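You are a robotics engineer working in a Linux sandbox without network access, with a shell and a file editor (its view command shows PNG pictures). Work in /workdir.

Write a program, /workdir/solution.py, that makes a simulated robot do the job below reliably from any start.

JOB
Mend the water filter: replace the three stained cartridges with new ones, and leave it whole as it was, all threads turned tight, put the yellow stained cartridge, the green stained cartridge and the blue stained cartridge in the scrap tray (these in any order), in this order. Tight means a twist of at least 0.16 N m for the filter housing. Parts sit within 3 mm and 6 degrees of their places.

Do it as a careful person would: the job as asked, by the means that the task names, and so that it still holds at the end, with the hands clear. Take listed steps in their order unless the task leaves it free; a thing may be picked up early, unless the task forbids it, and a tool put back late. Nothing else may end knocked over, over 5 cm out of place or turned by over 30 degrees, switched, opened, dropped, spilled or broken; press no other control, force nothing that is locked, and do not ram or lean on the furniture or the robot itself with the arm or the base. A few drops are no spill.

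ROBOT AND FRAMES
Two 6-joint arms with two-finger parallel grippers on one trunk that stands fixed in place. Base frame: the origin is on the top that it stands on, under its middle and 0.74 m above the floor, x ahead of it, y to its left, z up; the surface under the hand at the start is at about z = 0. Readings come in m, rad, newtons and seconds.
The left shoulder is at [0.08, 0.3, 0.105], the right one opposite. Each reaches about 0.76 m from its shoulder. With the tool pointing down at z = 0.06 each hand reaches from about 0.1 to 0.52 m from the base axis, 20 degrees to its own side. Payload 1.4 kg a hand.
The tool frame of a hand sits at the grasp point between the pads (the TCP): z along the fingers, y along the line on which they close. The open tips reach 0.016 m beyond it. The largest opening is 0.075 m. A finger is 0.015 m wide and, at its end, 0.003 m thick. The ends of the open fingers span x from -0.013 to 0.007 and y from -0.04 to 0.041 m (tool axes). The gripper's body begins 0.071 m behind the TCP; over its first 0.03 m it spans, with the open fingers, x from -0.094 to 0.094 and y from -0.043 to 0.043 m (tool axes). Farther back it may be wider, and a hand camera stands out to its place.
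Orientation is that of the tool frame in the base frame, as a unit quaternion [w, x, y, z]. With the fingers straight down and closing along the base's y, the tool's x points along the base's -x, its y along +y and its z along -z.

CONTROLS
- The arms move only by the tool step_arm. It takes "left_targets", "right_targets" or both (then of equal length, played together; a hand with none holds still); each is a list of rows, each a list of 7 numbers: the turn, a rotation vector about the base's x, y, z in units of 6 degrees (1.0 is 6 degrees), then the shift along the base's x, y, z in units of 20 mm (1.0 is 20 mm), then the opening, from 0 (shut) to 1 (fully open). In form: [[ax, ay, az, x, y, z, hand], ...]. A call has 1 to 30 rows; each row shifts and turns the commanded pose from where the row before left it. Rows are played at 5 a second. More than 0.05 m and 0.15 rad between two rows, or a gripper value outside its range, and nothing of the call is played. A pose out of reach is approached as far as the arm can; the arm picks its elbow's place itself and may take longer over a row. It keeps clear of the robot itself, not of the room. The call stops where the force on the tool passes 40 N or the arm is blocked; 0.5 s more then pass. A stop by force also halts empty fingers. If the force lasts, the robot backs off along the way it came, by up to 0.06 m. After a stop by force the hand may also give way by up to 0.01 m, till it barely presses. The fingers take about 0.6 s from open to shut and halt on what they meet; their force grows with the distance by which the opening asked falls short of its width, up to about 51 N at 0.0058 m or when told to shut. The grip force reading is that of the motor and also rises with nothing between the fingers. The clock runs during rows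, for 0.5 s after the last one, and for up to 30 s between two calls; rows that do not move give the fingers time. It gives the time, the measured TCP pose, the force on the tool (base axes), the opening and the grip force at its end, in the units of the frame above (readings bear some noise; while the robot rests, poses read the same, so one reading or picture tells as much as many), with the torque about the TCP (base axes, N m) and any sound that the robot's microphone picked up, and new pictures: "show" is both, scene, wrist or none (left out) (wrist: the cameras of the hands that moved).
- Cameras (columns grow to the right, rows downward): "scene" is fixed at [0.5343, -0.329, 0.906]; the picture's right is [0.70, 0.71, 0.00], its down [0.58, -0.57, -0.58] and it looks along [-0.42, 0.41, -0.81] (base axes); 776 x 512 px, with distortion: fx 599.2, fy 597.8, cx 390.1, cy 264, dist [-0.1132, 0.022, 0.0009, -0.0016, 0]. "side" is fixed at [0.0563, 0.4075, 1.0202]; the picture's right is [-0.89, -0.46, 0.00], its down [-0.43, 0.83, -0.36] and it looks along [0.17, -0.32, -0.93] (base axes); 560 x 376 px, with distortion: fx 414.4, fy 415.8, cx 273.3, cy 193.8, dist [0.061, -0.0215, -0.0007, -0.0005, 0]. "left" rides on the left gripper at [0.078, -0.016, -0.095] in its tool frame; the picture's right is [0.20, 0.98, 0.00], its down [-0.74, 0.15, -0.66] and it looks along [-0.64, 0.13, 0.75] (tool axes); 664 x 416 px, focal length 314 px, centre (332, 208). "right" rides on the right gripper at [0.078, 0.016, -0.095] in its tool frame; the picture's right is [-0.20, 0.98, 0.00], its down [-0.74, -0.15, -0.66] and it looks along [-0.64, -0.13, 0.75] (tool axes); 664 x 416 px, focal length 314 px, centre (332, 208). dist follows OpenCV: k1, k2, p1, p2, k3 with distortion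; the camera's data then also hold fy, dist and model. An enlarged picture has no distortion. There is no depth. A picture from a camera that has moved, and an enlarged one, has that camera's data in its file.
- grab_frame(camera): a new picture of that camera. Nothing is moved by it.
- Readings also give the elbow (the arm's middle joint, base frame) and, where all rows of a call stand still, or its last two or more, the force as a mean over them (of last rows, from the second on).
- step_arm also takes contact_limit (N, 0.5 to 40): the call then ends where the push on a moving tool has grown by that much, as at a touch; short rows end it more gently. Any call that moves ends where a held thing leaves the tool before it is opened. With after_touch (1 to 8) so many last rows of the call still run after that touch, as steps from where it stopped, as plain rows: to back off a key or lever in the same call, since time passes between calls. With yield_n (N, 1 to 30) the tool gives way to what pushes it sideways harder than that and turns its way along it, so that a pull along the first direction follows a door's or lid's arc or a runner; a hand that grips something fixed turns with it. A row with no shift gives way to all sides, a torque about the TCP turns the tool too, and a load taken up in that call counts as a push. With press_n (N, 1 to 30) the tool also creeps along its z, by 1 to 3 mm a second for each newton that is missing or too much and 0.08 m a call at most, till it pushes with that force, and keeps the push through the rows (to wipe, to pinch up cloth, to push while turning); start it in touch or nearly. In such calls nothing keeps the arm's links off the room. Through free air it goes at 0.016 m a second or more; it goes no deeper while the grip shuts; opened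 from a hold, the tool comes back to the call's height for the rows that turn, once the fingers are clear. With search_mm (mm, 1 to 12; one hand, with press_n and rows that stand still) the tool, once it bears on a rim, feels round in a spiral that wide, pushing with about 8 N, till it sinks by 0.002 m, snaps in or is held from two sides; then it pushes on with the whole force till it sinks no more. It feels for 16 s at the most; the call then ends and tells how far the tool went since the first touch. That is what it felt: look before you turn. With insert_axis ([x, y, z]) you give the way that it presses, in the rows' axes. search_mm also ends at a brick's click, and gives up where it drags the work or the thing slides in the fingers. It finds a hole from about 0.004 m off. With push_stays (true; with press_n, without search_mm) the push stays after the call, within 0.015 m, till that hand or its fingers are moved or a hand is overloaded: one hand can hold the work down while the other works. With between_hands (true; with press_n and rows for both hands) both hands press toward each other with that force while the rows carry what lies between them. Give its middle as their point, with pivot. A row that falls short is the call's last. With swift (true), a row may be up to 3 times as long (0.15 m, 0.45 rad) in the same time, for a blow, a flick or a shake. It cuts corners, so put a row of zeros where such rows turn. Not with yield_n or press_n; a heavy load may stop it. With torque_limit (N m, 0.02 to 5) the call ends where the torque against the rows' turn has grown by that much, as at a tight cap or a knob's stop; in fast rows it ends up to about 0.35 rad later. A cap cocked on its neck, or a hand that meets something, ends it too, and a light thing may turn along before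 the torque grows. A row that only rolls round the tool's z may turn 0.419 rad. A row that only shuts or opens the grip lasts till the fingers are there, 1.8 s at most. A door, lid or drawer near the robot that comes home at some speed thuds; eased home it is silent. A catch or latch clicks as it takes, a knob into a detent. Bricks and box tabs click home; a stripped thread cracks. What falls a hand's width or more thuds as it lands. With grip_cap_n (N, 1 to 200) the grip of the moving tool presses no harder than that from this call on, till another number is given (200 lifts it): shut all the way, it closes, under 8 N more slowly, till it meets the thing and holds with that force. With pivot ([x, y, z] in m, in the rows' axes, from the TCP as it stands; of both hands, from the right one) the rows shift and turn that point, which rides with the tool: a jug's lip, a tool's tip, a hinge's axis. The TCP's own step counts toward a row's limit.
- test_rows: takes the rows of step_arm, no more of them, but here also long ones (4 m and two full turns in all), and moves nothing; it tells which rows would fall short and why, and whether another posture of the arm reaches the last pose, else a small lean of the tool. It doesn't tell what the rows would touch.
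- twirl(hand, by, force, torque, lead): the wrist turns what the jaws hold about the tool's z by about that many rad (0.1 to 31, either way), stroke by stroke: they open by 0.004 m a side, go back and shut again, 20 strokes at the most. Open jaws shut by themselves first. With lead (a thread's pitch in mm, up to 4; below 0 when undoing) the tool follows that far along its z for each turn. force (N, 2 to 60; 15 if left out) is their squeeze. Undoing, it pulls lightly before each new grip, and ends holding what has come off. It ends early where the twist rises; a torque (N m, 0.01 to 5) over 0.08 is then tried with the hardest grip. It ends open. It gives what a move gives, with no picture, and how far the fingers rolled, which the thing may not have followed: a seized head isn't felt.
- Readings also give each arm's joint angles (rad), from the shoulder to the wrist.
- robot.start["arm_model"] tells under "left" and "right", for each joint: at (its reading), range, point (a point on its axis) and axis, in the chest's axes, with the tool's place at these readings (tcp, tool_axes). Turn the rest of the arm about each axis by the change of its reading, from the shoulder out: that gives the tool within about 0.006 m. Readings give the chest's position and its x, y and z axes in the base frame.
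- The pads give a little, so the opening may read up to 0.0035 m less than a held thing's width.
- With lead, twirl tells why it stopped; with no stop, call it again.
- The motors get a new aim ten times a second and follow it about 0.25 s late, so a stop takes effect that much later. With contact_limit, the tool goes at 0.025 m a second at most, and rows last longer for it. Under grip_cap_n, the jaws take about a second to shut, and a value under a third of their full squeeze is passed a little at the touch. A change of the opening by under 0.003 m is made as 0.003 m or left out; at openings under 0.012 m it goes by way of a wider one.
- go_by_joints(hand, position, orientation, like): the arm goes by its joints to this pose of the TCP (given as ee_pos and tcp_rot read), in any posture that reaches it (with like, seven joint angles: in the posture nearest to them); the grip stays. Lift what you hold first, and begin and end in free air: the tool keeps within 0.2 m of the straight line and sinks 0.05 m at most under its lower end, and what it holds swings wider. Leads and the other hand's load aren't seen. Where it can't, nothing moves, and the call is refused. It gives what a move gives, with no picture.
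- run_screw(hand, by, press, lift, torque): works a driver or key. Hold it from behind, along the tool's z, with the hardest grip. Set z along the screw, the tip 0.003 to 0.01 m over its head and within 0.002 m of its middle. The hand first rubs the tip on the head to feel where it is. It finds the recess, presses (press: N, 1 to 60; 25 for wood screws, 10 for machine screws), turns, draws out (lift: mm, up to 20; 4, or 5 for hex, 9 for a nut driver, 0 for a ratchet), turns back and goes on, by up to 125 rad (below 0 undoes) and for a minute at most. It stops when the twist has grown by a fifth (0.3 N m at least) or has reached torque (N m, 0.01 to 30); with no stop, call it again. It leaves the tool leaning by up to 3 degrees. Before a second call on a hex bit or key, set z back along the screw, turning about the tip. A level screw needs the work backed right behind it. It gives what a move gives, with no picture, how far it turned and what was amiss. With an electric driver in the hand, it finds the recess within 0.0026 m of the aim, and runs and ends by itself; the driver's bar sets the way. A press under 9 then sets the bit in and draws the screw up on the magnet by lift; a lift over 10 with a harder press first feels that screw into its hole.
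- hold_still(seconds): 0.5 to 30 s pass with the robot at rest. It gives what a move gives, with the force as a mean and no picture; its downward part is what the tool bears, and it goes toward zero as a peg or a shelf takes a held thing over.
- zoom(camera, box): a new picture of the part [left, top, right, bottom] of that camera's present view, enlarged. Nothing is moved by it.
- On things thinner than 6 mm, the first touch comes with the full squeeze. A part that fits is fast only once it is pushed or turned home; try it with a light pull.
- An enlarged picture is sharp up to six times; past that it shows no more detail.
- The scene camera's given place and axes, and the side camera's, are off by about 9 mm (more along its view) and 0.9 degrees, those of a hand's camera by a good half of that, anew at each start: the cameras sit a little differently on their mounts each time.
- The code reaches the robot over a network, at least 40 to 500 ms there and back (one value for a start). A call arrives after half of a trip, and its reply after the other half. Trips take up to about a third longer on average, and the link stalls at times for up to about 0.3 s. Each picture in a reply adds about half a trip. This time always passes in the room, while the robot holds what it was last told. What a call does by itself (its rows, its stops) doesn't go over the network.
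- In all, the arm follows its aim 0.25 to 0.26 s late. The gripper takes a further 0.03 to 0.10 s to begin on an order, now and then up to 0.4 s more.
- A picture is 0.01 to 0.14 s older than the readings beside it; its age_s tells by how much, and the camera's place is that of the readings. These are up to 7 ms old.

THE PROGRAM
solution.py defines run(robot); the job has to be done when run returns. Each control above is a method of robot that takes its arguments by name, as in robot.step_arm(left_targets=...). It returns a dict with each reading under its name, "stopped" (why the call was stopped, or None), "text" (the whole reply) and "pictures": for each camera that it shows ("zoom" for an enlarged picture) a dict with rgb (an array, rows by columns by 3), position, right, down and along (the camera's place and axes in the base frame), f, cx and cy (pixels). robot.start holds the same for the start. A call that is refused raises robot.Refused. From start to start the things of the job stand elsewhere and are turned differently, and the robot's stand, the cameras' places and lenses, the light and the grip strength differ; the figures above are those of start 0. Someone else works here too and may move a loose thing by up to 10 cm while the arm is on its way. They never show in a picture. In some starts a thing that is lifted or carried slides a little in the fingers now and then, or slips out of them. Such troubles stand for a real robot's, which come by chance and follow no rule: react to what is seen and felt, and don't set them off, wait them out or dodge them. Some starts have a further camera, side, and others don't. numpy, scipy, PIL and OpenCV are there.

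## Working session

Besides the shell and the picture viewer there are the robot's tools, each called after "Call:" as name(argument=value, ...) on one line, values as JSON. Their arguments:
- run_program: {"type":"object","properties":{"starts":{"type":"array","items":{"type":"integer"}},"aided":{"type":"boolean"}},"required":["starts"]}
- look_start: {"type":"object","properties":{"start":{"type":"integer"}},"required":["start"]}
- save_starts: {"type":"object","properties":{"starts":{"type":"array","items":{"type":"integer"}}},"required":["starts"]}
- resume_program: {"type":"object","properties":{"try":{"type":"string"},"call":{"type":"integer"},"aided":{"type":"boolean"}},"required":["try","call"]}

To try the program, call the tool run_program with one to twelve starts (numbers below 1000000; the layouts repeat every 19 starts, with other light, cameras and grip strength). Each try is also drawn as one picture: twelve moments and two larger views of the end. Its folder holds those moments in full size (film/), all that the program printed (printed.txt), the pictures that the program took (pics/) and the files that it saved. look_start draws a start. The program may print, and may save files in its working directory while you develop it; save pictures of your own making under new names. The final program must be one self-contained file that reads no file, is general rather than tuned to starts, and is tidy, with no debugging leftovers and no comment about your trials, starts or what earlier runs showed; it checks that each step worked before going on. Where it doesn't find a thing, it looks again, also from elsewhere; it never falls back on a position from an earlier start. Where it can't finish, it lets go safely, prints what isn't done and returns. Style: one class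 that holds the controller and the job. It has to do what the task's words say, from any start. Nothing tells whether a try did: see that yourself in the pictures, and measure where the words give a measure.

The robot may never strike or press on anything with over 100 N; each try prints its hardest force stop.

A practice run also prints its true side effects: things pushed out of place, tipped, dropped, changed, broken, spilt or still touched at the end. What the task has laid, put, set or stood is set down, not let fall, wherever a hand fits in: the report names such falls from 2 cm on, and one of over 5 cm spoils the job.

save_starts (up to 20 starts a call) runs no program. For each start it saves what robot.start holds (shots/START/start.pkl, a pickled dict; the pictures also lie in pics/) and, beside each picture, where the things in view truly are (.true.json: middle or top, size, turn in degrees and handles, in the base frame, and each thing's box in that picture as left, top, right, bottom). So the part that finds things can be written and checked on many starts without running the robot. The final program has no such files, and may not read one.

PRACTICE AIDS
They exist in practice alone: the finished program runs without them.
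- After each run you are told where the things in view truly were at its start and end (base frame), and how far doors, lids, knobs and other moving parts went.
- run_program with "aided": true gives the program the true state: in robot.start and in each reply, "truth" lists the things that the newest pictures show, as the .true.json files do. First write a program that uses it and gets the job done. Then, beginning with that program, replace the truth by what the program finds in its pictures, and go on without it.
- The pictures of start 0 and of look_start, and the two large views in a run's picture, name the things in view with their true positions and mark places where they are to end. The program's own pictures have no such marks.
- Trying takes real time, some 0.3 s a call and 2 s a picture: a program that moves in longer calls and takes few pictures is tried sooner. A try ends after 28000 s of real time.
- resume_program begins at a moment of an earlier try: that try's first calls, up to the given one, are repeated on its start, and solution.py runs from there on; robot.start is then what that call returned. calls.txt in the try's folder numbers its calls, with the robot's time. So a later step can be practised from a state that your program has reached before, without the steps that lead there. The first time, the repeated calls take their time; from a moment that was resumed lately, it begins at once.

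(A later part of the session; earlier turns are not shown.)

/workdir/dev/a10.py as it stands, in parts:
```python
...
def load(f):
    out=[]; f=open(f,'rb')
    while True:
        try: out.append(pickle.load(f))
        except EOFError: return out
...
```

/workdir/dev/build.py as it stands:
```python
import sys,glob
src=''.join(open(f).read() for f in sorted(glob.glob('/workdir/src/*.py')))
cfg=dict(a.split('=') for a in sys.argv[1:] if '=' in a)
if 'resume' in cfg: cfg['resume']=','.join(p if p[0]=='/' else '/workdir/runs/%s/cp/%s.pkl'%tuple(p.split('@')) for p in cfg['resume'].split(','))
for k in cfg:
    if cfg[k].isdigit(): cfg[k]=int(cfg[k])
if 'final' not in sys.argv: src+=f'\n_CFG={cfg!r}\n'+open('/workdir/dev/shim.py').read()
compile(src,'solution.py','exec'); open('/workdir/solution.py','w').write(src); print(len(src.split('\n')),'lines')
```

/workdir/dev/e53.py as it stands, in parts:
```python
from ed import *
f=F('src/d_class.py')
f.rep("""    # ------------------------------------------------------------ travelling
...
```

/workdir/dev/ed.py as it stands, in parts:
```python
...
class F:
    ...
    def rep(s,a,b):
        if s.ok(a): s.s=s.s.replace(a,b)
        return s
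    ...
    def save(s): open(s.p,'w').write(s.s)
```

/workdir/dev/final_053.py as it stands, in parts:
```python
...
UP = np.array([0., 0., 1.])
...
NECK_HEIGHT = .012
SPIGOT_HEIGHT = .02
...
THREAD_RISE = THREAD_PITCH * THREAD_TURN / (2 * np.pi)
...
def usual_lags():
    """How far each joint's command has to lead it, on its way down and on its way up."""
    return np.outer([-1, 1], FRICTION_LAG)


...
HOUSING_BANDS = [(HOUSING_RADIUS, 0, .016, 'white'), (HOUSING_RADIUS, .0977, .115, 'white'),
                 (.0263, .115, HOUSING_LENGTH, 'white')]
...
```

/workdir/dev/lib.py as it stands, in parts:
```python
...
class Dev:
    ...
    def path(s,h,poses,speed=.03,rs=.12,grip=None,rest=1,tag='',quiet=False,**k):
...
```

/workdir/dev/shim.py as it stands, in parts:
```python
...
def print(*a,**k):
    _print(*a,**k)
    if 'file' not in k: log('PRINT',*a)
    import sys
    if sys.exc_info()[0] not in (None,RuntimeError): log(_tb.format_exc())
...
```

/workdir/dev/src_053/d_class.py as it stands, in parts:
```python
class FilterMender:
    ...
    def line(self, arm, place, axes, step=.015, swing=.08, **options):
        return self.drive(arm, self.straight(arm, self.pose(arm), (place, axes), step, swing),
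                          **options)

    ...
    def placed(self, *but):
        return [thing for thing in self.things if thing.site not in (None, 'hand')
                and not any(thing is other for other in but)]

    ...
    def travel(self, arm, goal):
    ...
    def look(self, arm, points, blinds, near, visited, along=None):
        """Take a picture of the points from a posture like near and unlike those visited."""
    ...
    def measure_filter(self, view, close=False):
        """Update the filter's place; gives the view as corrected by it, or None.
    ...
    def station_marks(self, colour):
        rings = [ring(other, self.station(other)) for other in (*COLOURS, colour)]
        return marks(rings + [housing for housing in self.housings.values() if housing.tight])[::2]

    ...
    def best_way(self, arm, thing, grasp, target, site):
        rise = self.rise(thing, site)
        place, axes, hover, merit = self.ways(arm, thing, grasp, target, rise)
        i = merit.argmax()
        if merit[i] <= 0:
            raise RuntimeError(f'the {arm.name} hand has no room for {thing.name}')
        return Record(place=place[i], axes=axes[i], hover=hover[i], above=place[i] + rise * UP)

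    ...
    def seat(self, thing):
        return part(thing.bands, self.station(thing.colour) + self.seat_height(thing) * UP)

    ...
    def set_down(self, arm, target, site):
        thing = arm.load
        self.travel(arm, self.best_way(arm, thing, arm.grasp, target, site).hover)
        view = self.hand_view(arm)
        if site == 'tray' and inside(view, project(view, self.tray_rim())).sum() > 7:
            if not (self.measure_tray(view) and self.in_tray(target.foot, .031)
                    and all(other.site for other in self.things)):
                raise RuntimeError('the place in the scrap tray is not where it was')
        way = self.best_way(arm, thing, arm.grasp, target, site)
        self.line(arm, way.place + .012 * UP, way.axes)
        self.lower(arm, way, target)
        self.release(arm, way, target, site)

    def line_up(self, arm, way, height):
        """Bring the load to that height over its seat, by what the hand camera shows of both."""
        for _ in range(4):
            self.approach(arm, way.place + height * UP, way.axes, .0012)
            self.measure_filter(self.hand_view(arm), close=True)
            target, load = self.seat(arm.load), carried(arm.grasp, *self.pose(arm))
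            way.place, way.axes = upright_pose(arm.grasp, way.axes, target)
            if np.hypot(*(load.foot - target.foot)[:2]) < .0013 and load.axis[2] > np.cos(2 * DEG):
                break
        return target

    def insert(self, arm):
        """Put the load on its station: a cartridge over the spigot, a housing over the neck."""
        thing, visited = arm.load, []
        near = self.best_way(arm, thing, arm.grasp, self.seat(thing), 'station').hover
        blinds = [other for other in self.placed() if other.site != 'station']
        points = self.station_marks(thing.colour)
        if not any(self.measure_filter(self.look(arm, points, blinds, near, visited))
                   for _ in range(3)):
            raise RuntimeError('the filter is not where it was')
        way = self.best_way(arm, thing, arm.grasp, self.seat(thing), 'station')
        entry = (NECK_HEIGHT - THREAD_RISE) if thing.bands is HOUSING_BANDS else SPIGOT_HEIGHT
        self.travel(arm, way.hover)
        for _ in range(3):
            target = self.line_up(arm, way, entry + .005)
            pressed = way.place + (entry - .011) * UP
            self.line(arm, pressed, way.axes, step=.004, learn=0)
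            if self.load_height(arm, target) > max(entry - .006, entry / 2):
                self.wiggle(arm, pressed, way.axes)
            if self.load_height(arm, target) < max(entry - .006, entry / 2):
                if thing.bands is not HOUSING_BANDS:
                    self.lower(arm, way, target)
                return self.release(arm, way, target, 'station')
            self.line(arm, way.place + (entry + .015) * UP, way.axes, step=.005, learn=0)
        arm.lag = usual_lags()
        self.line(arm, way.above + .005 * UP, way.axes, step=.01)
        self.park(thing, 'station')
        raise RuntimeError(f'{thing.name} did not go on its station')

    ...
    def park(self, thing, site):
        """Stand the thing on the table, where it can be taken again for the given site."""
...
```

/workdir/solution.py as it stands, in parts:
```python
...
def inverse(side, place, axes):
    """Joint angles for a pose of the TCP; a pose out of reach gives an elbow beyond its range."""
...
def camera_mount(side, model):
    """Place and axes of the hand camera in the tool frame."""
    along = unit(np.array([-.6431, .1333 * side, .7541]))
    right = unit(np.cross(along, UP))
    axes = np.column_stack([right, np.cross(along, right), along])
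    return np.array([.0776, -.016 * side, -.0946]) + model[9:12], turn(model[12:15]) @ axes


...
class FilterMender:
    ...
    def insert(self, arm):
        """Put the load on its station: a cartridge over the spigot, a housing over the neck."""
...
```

View /tmp/m1.png

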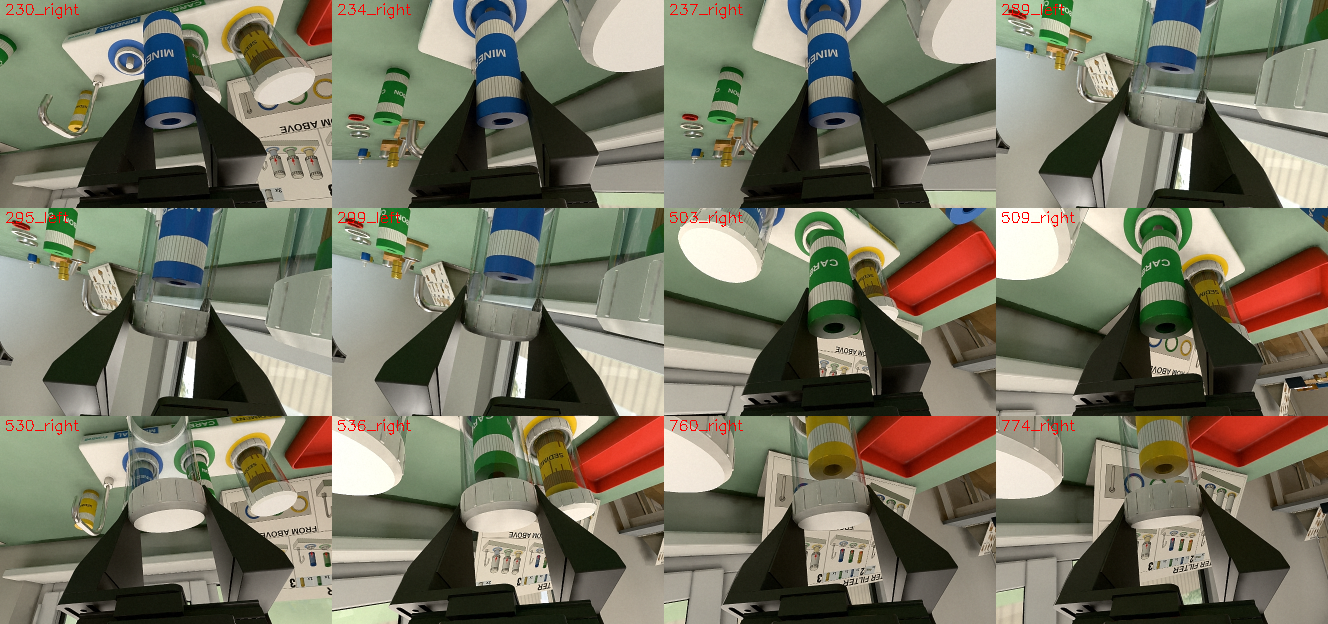

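```bash
cd /workdir; sed -n 1,213p src/a_head.py; cat src/c_room.py
```

```text
"""Renew the three cartridges of the water filter, then put the stained ones in the scrap tray.

Every part is a stack of coloured round bands. The fixed cameras find the parts roughly; the hand
cameras, calibrated on the filter itself, measure them again before each grasp and each insertion.
Lengths are in metres, angles in radians.
"""
from functools import partial
from itertools import islice, product
from types import SimpleNamespace as Record

import cv2
import numpy as np
from scipy.optimize import least_squares
from scipy.spatial.transform import Rotation

UP = np.array([0., 0., 1.])
DEG = np.pi / 180

# The arms.
SIDES = {'left': 1, 'right': -1}
JOINT_LOW = np.array([-2.583, -1.536, .42, -1.536, .035, -2.059])
JOINT_HIGH = np.array([3.019, 2.059, 3.054, 1.536, 3.107, 2.059])
TOOL_DOWN = np.diag([-1., 1., -1.])
WRIST_TO_TCP = np.array([-.044, 0, -.1663])
FULL_GAP = .075
FINGERTIP = np.array([.0065, 0, .016])
# The right hand's picture of its fingers: each edge's column beside the tip, and its slope.
FINGER_EDGES = np.array([[[-2.95, -.57], [2.65, .46]], [[-3.45, -.03], [2.15, .8]]])
FRICTION_LAG = np.array([.010, .018, .023, .026, .019, .019])
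RUN_UP = np.array([.008, .012, .012, .012, .012, .012])
BACKLASH = .0025
TOUCH = 6.
FLEX = np.array([.0015, .002, .004])
# Spread of the calibration: joint offsets, shift of the base, place and turn of the camera, flex.
MODEL_SPREAD = np.r_[np.array([2.5, 1.5, 1.5, 3, 3, 3]) * DEG, .03, .025, .015,
                     [.006] * 3, [.012] * 3, .001, .002, .003]

SPINS = np.arange(24) * 15 * DEG
TILTS = np.array([25, 30, 20, 35, 15, 40, 8, 45, 0, 52]) * DEG
FALLEN_TILTS = np.array([55, 48, 62, 40, 70, 25, 90, -55, -48, -62, -40, -70, -90]) * DEG
REST_TURNS = np.array([65, 20, 105]) * DEG
SWEEP_TURNS = np.array([50, 0, -40, -80]) * DEG
TABLE_MIDDLE, TABLE_HALF = np.array([.25, 0, 0]), (.35, .55)

# How far a camera's given pose may be off: angle and distance.
FIXED_DOUBT, CORRECTED_DOUBT = (DEG, .012), (.3 * DEG, .003)
HAND_DOUBTS = (4.5 * DEG, .02), (2 * DEG, .012), (.15 * DEG, .0008)
# How far things may lie from where they are expected: three turns and three shifts.
STILL = np.zeros(6)
FILTER_SHIFTS = np.array([[0, 0, .015, .004, .004, 0], [0, 0, .04, .02, .02, 0],
                          [0, 0, .15, .035, .035, 0]])
ON_TABLE = np.array([.003, .003, .001, .015, .015, .0015])
NEARBY = np.array([0, 0, 0, .003, .003, 0])
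ON_STATION = np.array([.06, .06, .001, .003, .003, .006])
IN_FINGERS = np.array([.02, .07, .02, .005, .001, .005])
ANYHOW = np.array([.12, .12, .12, .012, .012, .005])

# The filter and its parts.
COLOURS = ('blue', 'green', 'yellow')
STATION_PITCH = .095
DECK = .034
NECK_HEIGHT = .012
SPIGOT_HEIGHT = .02
THREAD_PITCH = .003
THREAD_TURN = 760 * DEG
THREAD_RISE = THREAD_PITCH * THREAD_TURN / (2 * np.pi)
TIGHT_TWIST = .42
CARTRIDGE_RADIUS, CARTRIDGE_LENGTH = .018, .095
HOUSING_RADIUS, HOUSING_LENGTH = .029, .118
SQUEEZE, FINGER_ROOM, SLIDE = .0044, .02, .035
TRAY_HALF, TRAY_RIM, TRAY_FLOOR = np.array([.1, .08]), .04, .004
# Base, tap, spout and leaflets as (centre, half size, rounding, lean), with x along the row.
FILTER_SOLIDS = [([-.027, 0, .017], [.165, .0525, .017], 0, 0),
                 ([-.167, -.021, .085], [0, 0, .085], .009, 0),
                 ([-.167, .013, .152], [0, .034, .018], .006, 0),
                 ([.23, -.165, .13], [.31, .04, .15], 0, .29),
                 ([-.8, -.165, .13], [.35, .04, .15], 0, .29)]
# Hue, its half width, and the least saturation.
HUES = {'yellow': (48, 10, .75), 'green': (119, 44, .38), 'blue': (226, 34, .38),
        'red': (3, 12, .55), 'brown': (35, 15, .3)}


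# ---------------------------------------------------------------- geometry

def unit(v):
    return v / np.maximum(np.linalg.norm(v, axis=-1, keepdims=True), 1e-12)


def ramp(x, zero, one):
    return np.clip((x - zero) / (one - zero), 0, 1)


def heading(angle):
    return np.stack([np.cos(angle), np.sin(angle), np.zeros_like(angle)], -1)


def turn(vector):
    return Rotation.from_rotvec(vector).as_matrix()


def turn_vector(matrix):
    return Rotation.from_matrix(matrix).as_rotvec()


def about(axis, angle):
    """Rotation matrices about a base axis (0, 1 or 2), for any array of angles."""
    i, j = (axis + 1) % 3, (axis + 2) % 3
    matrix = np.zeros(np.shape(angle) + (3, 3))
    matrix[..., axis, axis] = 1
    matrix[..., i, i] = matrix[..., j, j] = np.cos(angle)
    matrix[..., j, i] = np.sin(angle)
    matrix[..., i, j] = -np.sin(angle)
    return matrix


def attitude(azimuth, tilt):
    """Tool axes with the fingers leaning by tilt from straight down towards azimuth."""
    return about(2, azimuth) @ about(1, -np.asarray(tilt)) @ TOOL_DOWN


def frame(axis):
    """Axes whose z is the given one and whose y is level."""
    return about(2, np.arctan2(axis[1], axis[0])) @ about(1, np.arccos(np.clip(axis[2], -1, 1)))


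def grid(centre, half, step):
    x, y = (np.arange(-(h // step), h // step + 1) * step for h in np.broadcast_to(half, 2))
    return centre + np.stack(np.meshgrid(x, y, [0.], indexing='ij'), -1).reshape(-1, 3)


def eased(count):
    t = np.linspace(0, 1, count + 1)[1:]
    return .4 * t + .6 * t * t * (3 - 2 * t)


# ---------------------------------------------------------------- kinematics

def arm_base(side):
    return np.array([.06, side * .3, .105])


def forward(side, q):
    """TCP, tool axes and the places of shoulder, elbow and both wrist joints."""
    axes = about(2, -side * q[..., 0])
    joints = [arm_base(side) + axes @ [.02, 0, 0]]
    for angle, link in ((q[..., 1], [0, 0, .264]), (q[..., 2] - np.pi / 2, [.245, 0, .06]),
                        (q[..., 3] - np.pi / 2, [0, 0, -.074])):
        axes = axes @ about(1, angle)
        joints.append(joints[-1] + axes @ link)
    axes = axes @ about(0, side * (q[..., 4] - np.pi / 2)) @ about(2, side * q[..., 5])
    return joints[-1] + axes @ WRIST_TO_TCP, axes @ TOOL_DOWN, np.stack(joints, -2)


def inverse(side, place, axes):
    """Joint angles for a pose of the TCP; a pose out of reach gives an elbow beyond its range."""
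    axes = axes @ TOOL_DOWN
    wrist = place - axes @ WRIST_TO_TCP - arm_base(side)
    yaw = np.arctan2(wrist[..., 1], wrist[..., 0])
    local = about(2, -yaw) @ axes
    pitch = np.arctan2(local[..., 0, 2], local[..., 2, 2])
    lean = -np.arcsin(np.clip(local[..., 1, 2], -1, 1))
    roll = np.arctan2(local[..., 1, 0], local[..., 1, 1])
    out = np.hypot(wrist[..., 0], wrist[..., 1]) - .02 + .074 * np.sin(pitch)
    high = wrist[..., 2] + .074 * np.cos(pitch)
    upper, fore = .264, np.hypot(.245, .06)
    cosine = (out ** 2 + high ** 2 - upper ** 2 - fore ** 2) / (2 * upper * fore)
    bend = np.arccos(np.clip(cosine, -1, 1))
    shoulder = np.arctan2(out, high) - np.arctan2(fore * np.sin(bend), upper + fore * np.cos(bend))
    elbow = np.where(cosine < .98, bend + np.arctan2(.06, .245), -1)
    return np.stack([-side * yaw, shoulder, elbow, pitch + np.pi - shoulder - elbow,
                     np.pi / 2 + side * lean, side * roll], -1)


def usual_lags():
    """How far each joint's command has to lead it, on its way down and on its way up."""
    return np.outer([-1, 1], FRICTION_LAG)


def joint_margin(q):
    return np.minimum(q - JOINT_LOW, JOINT_HIGH - q).min(-1)


def sag(side, q, flex):
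    """How far the three pitch joints give under the weight of the links beyond them."""
    _, axes, joints = forward(side, q)
    outward = heading(-side * q[..., 0])
    reach = (joints * outward[..., None, :]).sum(-1)
    hand = reach[..., 3] + .07 * (axes[..., 2] * outward).sum(-1)
    give = np.zeros(q.shape)
    mass, moment = 1.1, .4 * reach[..., 3] + .7 * hand
    for link, weight in ((2, .4), (1, 1.), (0, 1.3)):
        mass += weight
        moment = moment + weight * (reach[..., link] + reach[..., link + 1]) / 2
        give[..., link + 1] = flex[link] * 9.8 * (moment - mass * reach[..., link])
    return give


def true_pose(side, q, model):
    place, axes, joints = forward(side, q + model[:6] + sag(side, q, FLEX + model[15:]))
    return place + model[6:9], axes, joints + model[6:9]


def true_angles(side, place, axes, model):
    q = inverse(side, place - model[6:9], axes) - model[:6]
    return q - sag(side, q, FLEX + model[15:])


def camera_mount(side, model):
    """Place and axes of the hand camera in the tool frame."""
    along = unit(np.array([-.6431, .1333 * side, .7541]))
    right = unit(np.cross(along, UP))
    axes = np.column_stack([right, np.cross(along, right), along])
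    return np.array([.0776, -.016 * side, -.0946]) + model[9:12], turn(model[12:15]) @ axes


# ---------------------------------------------------------------- room to move

def solid(centre, half, radius=0., axes=np.eye(3)):
    """A box whose edges along z are rounded by radius; with no width of its own, a cylinder."""
    return np.r_[axes.T.ravel(), centre @ axes, half, radius]


def column(foot, radius, height, axis=UP):
    return solid(foot + axis * height / 2, [0, 0, height / 2], radius, frame(axis))


def distance(points, solids):
    """From each point to the nearest of the solids; below zero inside one."""
    def corner(a, b):
        return np.hypot(np.maximum(a, 0), np.maximum(b, 0)) + np.minimum(np.maximum(a, b), 0)

    solids = np.float32(solids)
    local = np.float32(points).reshape(-1, 3) @ solids[:, :9].reshape(-1, 3).T
    x, y, z = (np.abs(local.reshape(-1, len(solids), 3) - solids[:, 9:12]) - solids[:, 12:15]).T
    return corner(corner(x, y) - solids[:, 15:], z).min(0).reshape(points.shape[:-1])


def shortfall(room, gone, wanted):
    """For each way: how far its room falls short of that wanted, or near its ends, of theirs."""
    ends = np.minimum(room[:, :1] + .04 * gone, room[:, -1:] + .04 * (gone[:, -1:] - gone))
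    return np.maximum(np.minimum(ends, wanted) - room - .002, 0).max(1)


def hand_balls(side, gap):
    """Balls (x, y, z, radius) in the tool frame that cover fingers, gripper and camera."""
    finger = ((-.003, .003, .009, .008), (-.004, .004, -.012, .011), (-.008, .007, -.035, .016),
              (-.008, .008, -.06, .022), (-.03, .008, -.045, .016), (-.052, .012, -.062, .014),
              (-.078, .012, -.062, .014))
    return np.array([(x, s * (gap / 2 + y), z, r) for x, y, z, r in finger for s in (-1, 1)]
                    + [(.076, -side * .016, -.1, .025), (.04, 0, -.11, .02),
                       (-.025, 0, -.11, .043), (-.065, 0, -.11, .04), (-.044, 0, -.166, .045)])


def forearm_points(side, q, joints):
    """Middles of the forearm, of the wrist's joints and of the motor that stands out from them."""
    elbow, pitch, wrist = np.moveaxis(joints[..., 1:, :], -2, 0)
    outward = np.cross(unit(wrist - pitch), heading(np.pi / 2 - side * q[..., 0]))
    return np.stack([(elbow + pitch) / 2, pitch, wrist, wrist + .045 * outward], -2)


def load_balls(item):
    radius, length = item.bands[0][0], item.bands[-1][2]
    rims = circle(item, item.foot + frame(item.axis)[:, 0], radius - .004, [.004, length - .004],
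                  SPINS[::3])
    core = item.foot + np.outer(np.linspace(radius, length - radius, 4), item.axis)
    return np.vstack([np.c_[rims, np.full(len(rims), .004)], np.c_[core, np.full(4, radius)]])


def marks(parts):
    """Points all over the parts, to judge how much of them a camera would see."""
    return np.vstack([circle(item, item.foot + frame(item.axis)[:, 0], item.bands[0][0],
                             np.linspace(0, item.bands[-1][2], 3), SPINS[::6]) for item in parts])


def grasp_of(thing, tilt, height=None, short=0.):
    """Where the thing lies in the tool frame when the fingers hold it with that tilt.

    They hold it at that height above its foot, with the TCP that far short of its axis.
    """
    axis = UP @ attitude(0., tilt)
    across = unit(UP - axis[2] * axis)
    return part(thing.bands, short * across - (height or thing.grip_height) * axis, axis)


def grasps(thing):
    """The ways to hold a thing, the best first. One that has fallen may be held by its foot too."""
    if not thing.fallen:
        return [grasp_of(thing, tilt) for tilt in TILTS]
    return ([grasp_of(thing, tilt, short=.006) for tilt in FALLEN_TILTS]
            + [grasp_of(thing, tilt, thing.length - thing.grip_height, .006)
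               for tilt in np.array([90, -90, 115, -115]) * DEG])


def make_thing(name, colour, bands, grip_depth):
    radius, length = bands[0][0], bands[-1][2]
    return Record(name=name, colour=colour, bands=bands, radius=radius, length=length,
                  grip_height=length - grip_depth, opening=min(2 * radius + FINGER_ROOM, FULL_GAP),
                  foot=None, axis=UP, site=None, seated=False, fallen=False, tight=False,
                  detours=0)


def upright_pose(grasp, axes, target):
    """The tool pose nearest to the axes that has the grasped thing at the target."""
    axes = turn(np.cross(axes @ grasp.axis, target.axis)) @ axes
    return target.foot - axes @ grasp.foot, axes
```

```bash
cd /workdir; python - <<'E'
import json,numpy as np,sys
sys.path.insert(0,'/workdir')
import solution as S
np.set_printoptions(precision=4,suppress=True,linewidth=150)
for n in (530,536,733,737,739,745,750,755,760,769,774,779,784,790,795,800,805):
    j=json.load(open('runs/058_start206/pics/%d_right.json'%n))
    if n==530: print(j.keys())
    eye=np.array(j['position']); ax=np.column_stack([j['right'],j['down'],j['along']])
    e,m=S.camera_mount(-1,np.zeros(18)); axes=ax@m.T; place=eye-axes@e
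    print(n,place,'tilt',round(np.degrees(np.arccos(-axes[2,2])),1),'q',S.inverse(-1,place,axes))
E
cat dev/shim.py | head -120
```

```text
dict_keys(['position', 'right', 'down', 'along', 'f', 'cx', 'cy', 'age_s'])
530 [ 0.2511 -0.1099  0.2019] tilt 19.0 q [ 0.8283 -0.0554  1.5578  1.3978  1.8009  0.6421]
536 [ 0.3489 -0.0576  0.1558] tilt 30.2 q [ 0.6981  0.0857  1.6553  0.8747  1.5348 -0.1361]
733 [ 0.182  -0.0906  0.1611] tilt 35.4 q [ 1.0148 -0.5069  2.1307  0.9074  1.4713 -0.2222]
737 [ 0.1813 -0.0908  0.1557] tilt 33.0 q [ 1.02   -0.4747  2.1201  0.926   1.4774 -0.2152]
739 [ 0.2635 -0.0302  0.1647] tilt 31.4 q [1.0378 0.0206 1.676  1.0475 1.9577 0.6459]
745 [0.3466 0.0364 0.1534] tilt 35.1 q [0.8848 0.2624 1.4874 0.7811 1.628  0.0187]
750 [0.3474 0.0347 0.1567] tilt 34.0 q [0.8842 0.2795 1.4447 0.8275 1.6357 0.0161]
755 [0.3485 0.0366 0.1596] tilt 34.0 q [0.8841 0.2888 1.4212 0.8413 1.6334 0.0163]
760 [0.3483 0.0372 0.1587] tilt 33.9 q [0.8875 0.2924 1.4192 0.8424 1.6407 0.0204]
769 [0.3501 0.0367 0.1587] tilt 34.9 q [0.8843 0.2788 1.4439 0.8134 1.6394 0.0107]
774 [0.3477 0.0378 0.1589] tilt 39.4 q [0.8967 0.2075 1.5664 0.6852 1.6591 0.0167]
779 [0.3468 0.0344 0.1573] tilt 39.1 q [0.8944 0.1989 1.581  0.6839 1.6601 0.0122]
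784 [0.3468 0.0348 0.1573] tilt 39.2 q [0.897  0.1996 1.5808 0.6827 1.6654 0.0116]
790 [0.3491 0.0356 0.1583] tilt 39.9 q [0.8913 0.1968 1.586  0.6675 1.6571 0.0086]
795 [0.3479 0.0351 0.1569] tilt 43.0 q [0.8948 0.1478 1.6768 0.5704 1.6635 0.009 ]
800 [0.3479 0.0364 0.1551] tilt 42.9 q [0.8986 0.1547 1.6741 0.5699 1.6689 0.0106]
805 [0.3474 0.0351 0.1587] tilt 43.4 q [0.8953 0.1415 1.6802 0.5669 1.6625 0.0109]


# ======== dev shim
import pickle as _pk, time as _tm, os as _os, json as _js, traceback as _tb
np.set_printoptions(precision=1,suppress=True,linewidth=220)
_L=open('log.txt','w'); _S=Record(n=0,depth=0,truth={},m=None,t0=_tm.time(),pic='')
_print=print
def log(*a): _print(f'{_S.n:4d}'+' '*_S.depth,*a,file=_L,flush=True)
def _short(x):
    if isinstance(x,Record):
        return getattr(x,'name',None) or (f'part{x.foot*1e3}' if hasattr(x,'foot') else 'rec')
    if isinstance(x,(float,np.floating)): return f'{x:.2f}'
    if isinstance(x,(np.ndarray,list,dict)): return '.'
    if isinstance(x,tuple): return '('+','.join(map(_short,x))+')'
    return str(x)
def _tr(thing):
    nm='filter housing' if thing.bands is HOUSING_BANDS else 'stained cartridge' if 'stained' in thing.name else 'filter cartridge'
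    T=_S.truth.get(nm)
    if not T or thing.foot is None: return ''
    c=middle(thing); t=min(T,key=lambda t:np.linalg.norm(np.array(t['centre'])-c))
    return f" TRUE {np.array(t['centre'])*1e3} tilt {t['tilt']} yaw {t['yaw']} d={(c-t['centre'])*1e3}"
def _wrap(name,post=None,pre=True):
    f=getattr(FilterMender,name)
    def g(s,*a,**k):
        if pre: log('>',name,*map(_short,a))
        _S.depth+=1
        try: r=f(s,*a,**k)
        finally: _S.depth-=1
        if post: post(s,r,*a,**k)
        return r
    setattr(FilterMender,name,g)
def _call(s,control,**k):
    _S.n+=1; r=_call0(s,control,**k)
    if r.get('truth'):
        new={}
        for t in r['truth']: new.setdefault(t['name'],[]).append(t)
        _S.truth.update(new)
    extra=[l for l in r['text'].split('\n') if l and not l.startswith(('t:','left_','right_','chest','head pan','left joints allow','right joints allow','truth'))]
    if (extra and control not in('zoom','grab_frame')) or r['stopped']: log('!!',control,r['stopped'],str(extra)[:200])
    return r
_call0=FilterMender.call; FilterMender.call=_call
_fit0=fit
def fit(view,parts,freedom,others=(),wide=False,*a,**k):
    r=_fit0(view,parts,freedom,others,wide,*a,**k)
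    log(f'fit n{len(parts)} w{int(wide)} edges {r.edges} share {r.share:.2f} score {r.score:.2f} d={(r.parts[0].foot-parts[0].foot)*1e3} cam {(r.view.eye-view.eye)*1e3} {turn_vector(r.view.axes@view.axes.T)/DEG}')
    if _CFG.get('draw',1):
        im=cv2.cvtColor(np.uint8(view.rgb),cv2.COLOR_RGB2BGR); v=r.view
        for it in r.parts:
            for e in outlines(v.eye,it):
                hid=hidden(e[0],v.eye,[*r.parts,*others,*v.blinds])
                for p,h in zip(project(v,e[0]),hid):
                    if abs(p).max()<3000: cv2.circle(im,(int(p[0]*8),int(p[1]*8)),8,(90,90,90) if h else (255,0,255),-1,cv2.LINE_AA,3)
        _os.makedirs('fits',exist_ok=True); _S.k=getattr(_S,'k',0)+1 if getattr(_S,'kn',0)==_S.n else 0; _S.kn=_S.n
        cv2.imwrite(f'fits/{_S.n:04d}_{_S.k}.jpg',im)
        vv={kk:vv for kk,vv in vars(view).items() if kk not in('maps','rgb')}; vv['png']=cv2.imencode('.png',np.uint8(view.rgb))[1] if not _S.k else None
        _pk.dump((vv,parts,freedom,others,wide,a,k),open(f'fits/{_S.n:04d}_{_S.k}.pkl','wb'))
    return r
def _st(s,arm): return f"F={s.read(arm,'contact_force')} M={s.read(arm,'moment')*100} gap={s.read(arm,'finger_gap')*1e3:.1f} gf={s.read(arm,'finger_force'):.0f}"
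def _p_line(s,r,arm,place,axes,*a,**k):
    p,R=s.pose(arm); pt=arm.grasp.foot if arm.load else np.zeros(3)
    log(f"line {arm.name[0]} {place*1e3} e={(p-place+(R-axes)@pt)*1e3} er={turn_vector(R@axes.T)/DEG} {_st(s,arm)}")
def _p_travel(s,r,arm,goal):
    p,R=s.pose(arm); g,G,_=true_pose(arm.side,goal,arm.model)
    log(f"travel {arm.name[0]} {g*1e3} az {np.arctan2(G[1,2],G[0,2])/DEG:.0f} tilt {np.arccos(-G[2,2])/DEG:.0f} e={(p-g)*1e3} clr {s.clearance(arm,goal[None])[0]*1e3:.0f}")
    if np.linalg.norm(p-g)>.02:
        with np.printoptions(precision=2): log('FAR',_st(s,arm),'q',s.motors(arm),'cmd',arm.command,'route',_S.route.tolist(),s.reading['text'][-300:])
_travel0=FilterMender.travel
def _travel(s,arm,goal):
    try: _travel0(s,arm,goal)
    except RuntimeError: _p_travel(s,None,arm,goal); raise
FilterMender.travel=_travel
_wrap('route',lambda s,r,*a:setattr(_S,'route',r.round(2)),0)
def _p_thing(s,r,view,thing,*a):
    if r: log(f"= {thing.name} {thing.site} seated {thing.seated} foot {thing.foot*1e3} tilt {np.arccos(min(thing.axis[2],1))/DEG:.1f} hd {np.arctan2(thing.axis[1],thing.axis[0])/DEG:.0f}"+(f" off {(thing.foot-s.station(thing.colour))*1e3}" if thing.site=='station' else '')+_tr(thing))
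def _p_load(s,r,arm,view):
    g=arm.grasp; c=carried(g,*s.pose(arm)); t=Record(**{**vars(arm.load),'foot':c.foot,'axis':c.axis})
    log(f"= load {r} grip {(g.foot+g.axis*arm.load.grip_height)*1e3} tilt {np.arctan2(-g.axis[0],-g.axis[2])/DEG:.1f} {g.axis[1]/DEG:.1f}"+_tr(t))
def _p_model(s,r,arm):
    z=arm.model; log('model',z[:6]/DEG,z[6:12]*1e3,z[12:15]/DEG,z[15:]*1e3,None if arm.tips is None else arm.tips.ravel()*314)
for _n in 'find_filter calibrate find_tray find_things unscrew tighten park transfer pick insert set_down seek free_hands wiggle release stand_up drag put_aside'.split(): _wrap(_n)
_wrap('line',_p_line,0); _wrap('approach',_p_line,0); _wrap('travel',_p_travel,0); _wrap('measure',_p_thing,0); _wrap('settle',lambda s,r,t,f:(log('findings',[(round(q,2),None if i is None else (middle(i)*1e3).round().tolist()) for q,i in f]),_p_thing(s,r,None,t)),0)
_wrap('measure_load',_p_load,0); _wrap('solve_model',_p_model,0)
_wrap('measure_filter',lambda s,r,v,**k:log('= filter',r is not None,s.centre*1e3,f'{s.row/DEG:.1f}'),0)
_wrap('check',lambda s,r,arm,t:log('= check',r*1e3,_tr(t)),0)
_wrap('measure_tray',lambda s,r,v:log('= tray',r,s.tray.centre*1e3,f'{s.tray.angle/DEG:.0f}',[t['centre'] for t in _S.truth.get('scrap tray',[])]),0)
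_wrap('line_up',lambda s,r,arm,*a:log('= lined up',(carried(arm.grasp,*s.pose(arm)).foot-r.foot)*1e3),0)
_wrap('plan',lambda s,r,*a,**k:log('= plan',_short(r)),0)
_wrap('stroke',lambda s,r,arm,*a:log('= stroke',r,_st(s,arm)),0); _wrap('meets_stop',lambda s,r,arm,*a:log('= stop',r,_st(s,arm)),0)
_wrap('correct_cameras',lambda s,r:log('= cameras',{n:(turn_vector(c.turn)/DEG).round(1).tolist() for n,c in s.cameras.items()}))
_wrap('grip',lambda s,r,arm,*a:log('= grip',_st(s,arm)),0)
def _next(s):
    step=_next0(s); _os.makedirs('cp',exist_ok=True)
    _pk.dump({k:v for k,v in vars(s).items() if k not in('robot','reading')},open(f'cp/{_S.n}.pkl','wb'))
    _S.steps=getattr(_S,'steps',0)+1
    log(f"---- t={s.reading['t']:.0f} real={_tm.time()-_S.t0:.0f} cpu={_tm.process_time():.0f}")
    return None if _S.steps>_CFG.get('steps',999) else step
_next0=FilterMender.next_step; FilterMender.next_step=_next
def print(*a,**k):
    _print(*a,**k)
    if 'file' not in k: log('PRINT',*a)
    import sys
    if sys.exc_info()[0] not in (None,RuntimeError): log(_tb.format_exc())
_run0=run
def run(robot):
    try:
        if _CFG.get('noside')==1 or _CFG.get('noside')==2 and int(robot.start['pictures']['scene']['rgb'].sum())%2: robot.start['pictures'].pop('side',None); log('NO SIDE')
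        if not _CFG.get('resume'): return _run0(robot)
        def _t(p): return [float(l.split()[1]) for l in open(p.split('/cp/')[0]+'/calls.txt') if l.split()[0]==p.split('/')[-1][:-4]][0]
        _CFG['resume']=min(_CFG['resume'].split(','),key=lambda p:abs(_t(p)-robot.start['t'])); log(_CFG['resume'])
        m=FilterMender(robot); vars(m).update(_pk.load(open(_CFG['resume'],'rb'))); _S.n=int(_CFG['resume'].split('/')[-1][:-4])
        for t in m.housings.values(): t.bands=HOUSING_BANDS
        vars(m).setdefault('filter_misses',0)
        [(vars(a).setdefault('first_grasp',a.grasp),vars(a).setdefault('snags',[])) for a in m.arms]
        for t in m.things: vars(t).setdefault('fallen',False); vars(t).setdefault('tight',False); vars(t).setdefault('detours',0); vars(t).setdefault('opening',min(2*t.radius+FINGER_ROOM,FULL_GAP))
        import glob
        for name,c in m.cameras.items():
            if 'first' not in vars(c): c.first=np.float32(cv2.imread(sorted(glob.glob(_CFG['resume'].split('/cp/')[0]+f'/pics/0*_{name}.png'))[1])[...,::-1])
        if _CFG.get('hook'): return exec(open(_CFG['hook']).read(),{**globals(),'m':m,'robot':robot})
        m.work()
    except Exception:
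```

```bash
cd /workdir/dev; cat ed.py; cat > e54.py <<'E'
from ed import *
F('src/d_class.py').rep('''        thing, visited = arm.load, []
        near = self.best_way(arm, thing, arm.grasp, self.seat(thing), 'station').hover
        blinds = [other for other in self.placed() if other.site != 'station']
        points = self.station_marks(thing.colour)
        if not any(self.measure_filter(self.look(arm, points, blinds, near, visited))
                   for _ in range(3)):
            raise RuntimeError('the filter is not where it was')
        way = self.best_way(arm, thing, arm.grasp, self.seat(thing), 'station')
        entry = (NECK_HEIGHT - THREAD_RISE) if thing.bands is HOUSING_BANDS else SPIGOT_HEIGHT
        self.travel(arm, way.hover)
        for _ in range(3):
            target = self.line_up(arm, way, entry + .005)
''','''        thing = arm.load
        entry = (NECK_HEIGHT - THREAD_RISE) if thing.bands is HOUSING_BANDS else SPIGOT_HEIGHT
        for _ in range(3):
            way = self.hover_over_seat(arm)
            target = self.line_up(arm, way, entry + .005)
''').rep('''            self.line(arm, way.place + (entry + .015) * UP, way.axes, step=.005, learn=0)
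        arm.lag = usual_lags()
        self.line(arm, way.above + .005 * UP, way.axes, step=.01)
        self.park(thing, 'station')
''','''            arm.lag = usual_lags()
            self.line(arm, way.above + .005 * UP, way.axes, step=.01, learn=.3)
        self.park(thing, 'station')
''').rep('''    def line_up(self, arm, way, height):
''','''    def hover_over_seat(self, arm):
        """Measure the filter anew and bring the load above its station; gives the way down."""
        thing, visited = arm.load, []
        near = self.best_way(arm, thing, arm.grasp, self.seat(thing), 'station').hover
        blinds = [other for other in self.placed() if other.site != 'station']
        points = self.station_marks(thing.colour)
        if not any(self.measure_filter(self.look(arm, points, blinds, near, visited))
                   for _ in range(3)):
            raise RuntimeError('the filter is not where it was')
        way = self.best_way(arm, thing, arm.grasp, self.seat(thing), 'station')
        self.travel(arm, way.hover)
        return way

    def line_up(self, arm, way, height):
''').save()
E
python e54.py; cd ..; python dev/build.py noside=2; python dev/lint.py; diff dev/src_053/d_class.py src/d_class.py | head -70
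```

```text
"""edit helper: from ed import *  (misses are reported, not fatal)"""
class F:
    def __init__(s,p): s.p='/workdir/'+p; s.s=open(s.p).read()
    def ok(s,a):
        if s.s.count(a)!=1: print('MISS',s.p,s.s.count(a),repr(a[:90]))
        return s.s.count(a)==1
    def rep(s,a,b):
        if s.ok(a): s.s=s.s.replace(a,b)
        return s
    def between(s,a,b,new):
        if s.ok(a): i=s.s.index(a); j=s.s.index(b,i); s.s=s.s[:i]+new+s.s[j:]
        return s
    def save(s): open(s.p,'w').write(s.s)
2125 lines
848a849,861
>     def hover_over_seat(self, arm):
>         """Measure the filter anew and bring the load above its station; gives the way down."""
>         thing, visited = arm.load, []
>         near = self.best_way(arm, thing, arm.grasp, self.seat(thing), 'station').hover
>         blinds = [other for other in self.placed() if other.site != 'station']
>         points = self.station_marks(thing.colour)
>         if not any(self.measure_filter(self.look(arm, points, blinds, near, visited))
>                    for _ in range(3)):
>             raise RuntimeError('the filter is not where it was')
>         way = self.best_way(arm, thing, arm.grasp, self.seat(thing), 'station')
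>         self.travel(arm, way.hover)
>         return way
> 
862,869c875
<         thing, visited = arm.load, []
<         near = self.best_way(arm, thing, arm.grasp, self.seat(thing), 'station').hover
<         blinds = [other for other in self.placed() if other.site != 'station']
<         points = self.station_marks(thing.colour)
<         if not any(self.measure_filter(self.look(arm, points, blinds, near, visited))
<                    for _ in range(3)):
<             raise RuntimeError('the filter is not where it was')
<         way = self.best_way(arm, thing, arm.grasp, self.seat(thing), 'station')
---
>         thing = arm.load
871d876
<         self.travel(arm, way.hover)
872a878
>             way = self.hover_over_seat(arm)
882,884c888,889
<             self.line(arm, way.place + (entry + .015) * UP, way.axes, step=.005, learn=0)
<         arm.lag = usual_lags()
<         self.line(arm, way.above + .005 * UP, way.axes, step=.01)
---
>             arm.lag = usual_lags()
>             self.line(arm, way.above + .005 * UP, way.axes, step=.01, learn=.3)
```

```bash
cd /workdir; python -c "
from PIL import Image; import numpy as np
print(int(np.array(Image.open('runs/058_start206/pics/000_scene.png').convert('RGB')).sum())%2)"
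```

```text
1
```

```bash
cd /workdir; sed -i "s/_CFG.get('noside')==2 and int(robot.start\['pictures'\]\['scene'\]\['rgb'\].sum())%2/_CFG.get('noside',0)>1 and (_CFG['noside']+int(robot.start['pictures']['scene']['rgb'].sum()))%2/" dev/shim.py; grep -n "NO SIDE" dev/shim.py; python dev/build.py noside=3
```

```text
106:        if _CFG.get('noside')==1 or _CFG.get('noside',0)>1 and (_CFG['noside']+int(robot.start['pictures']['scene']['rgb'].sum()))%2: robot.start['pictures'].pop('side',None); log('NO SIDE')
2125 lines
```

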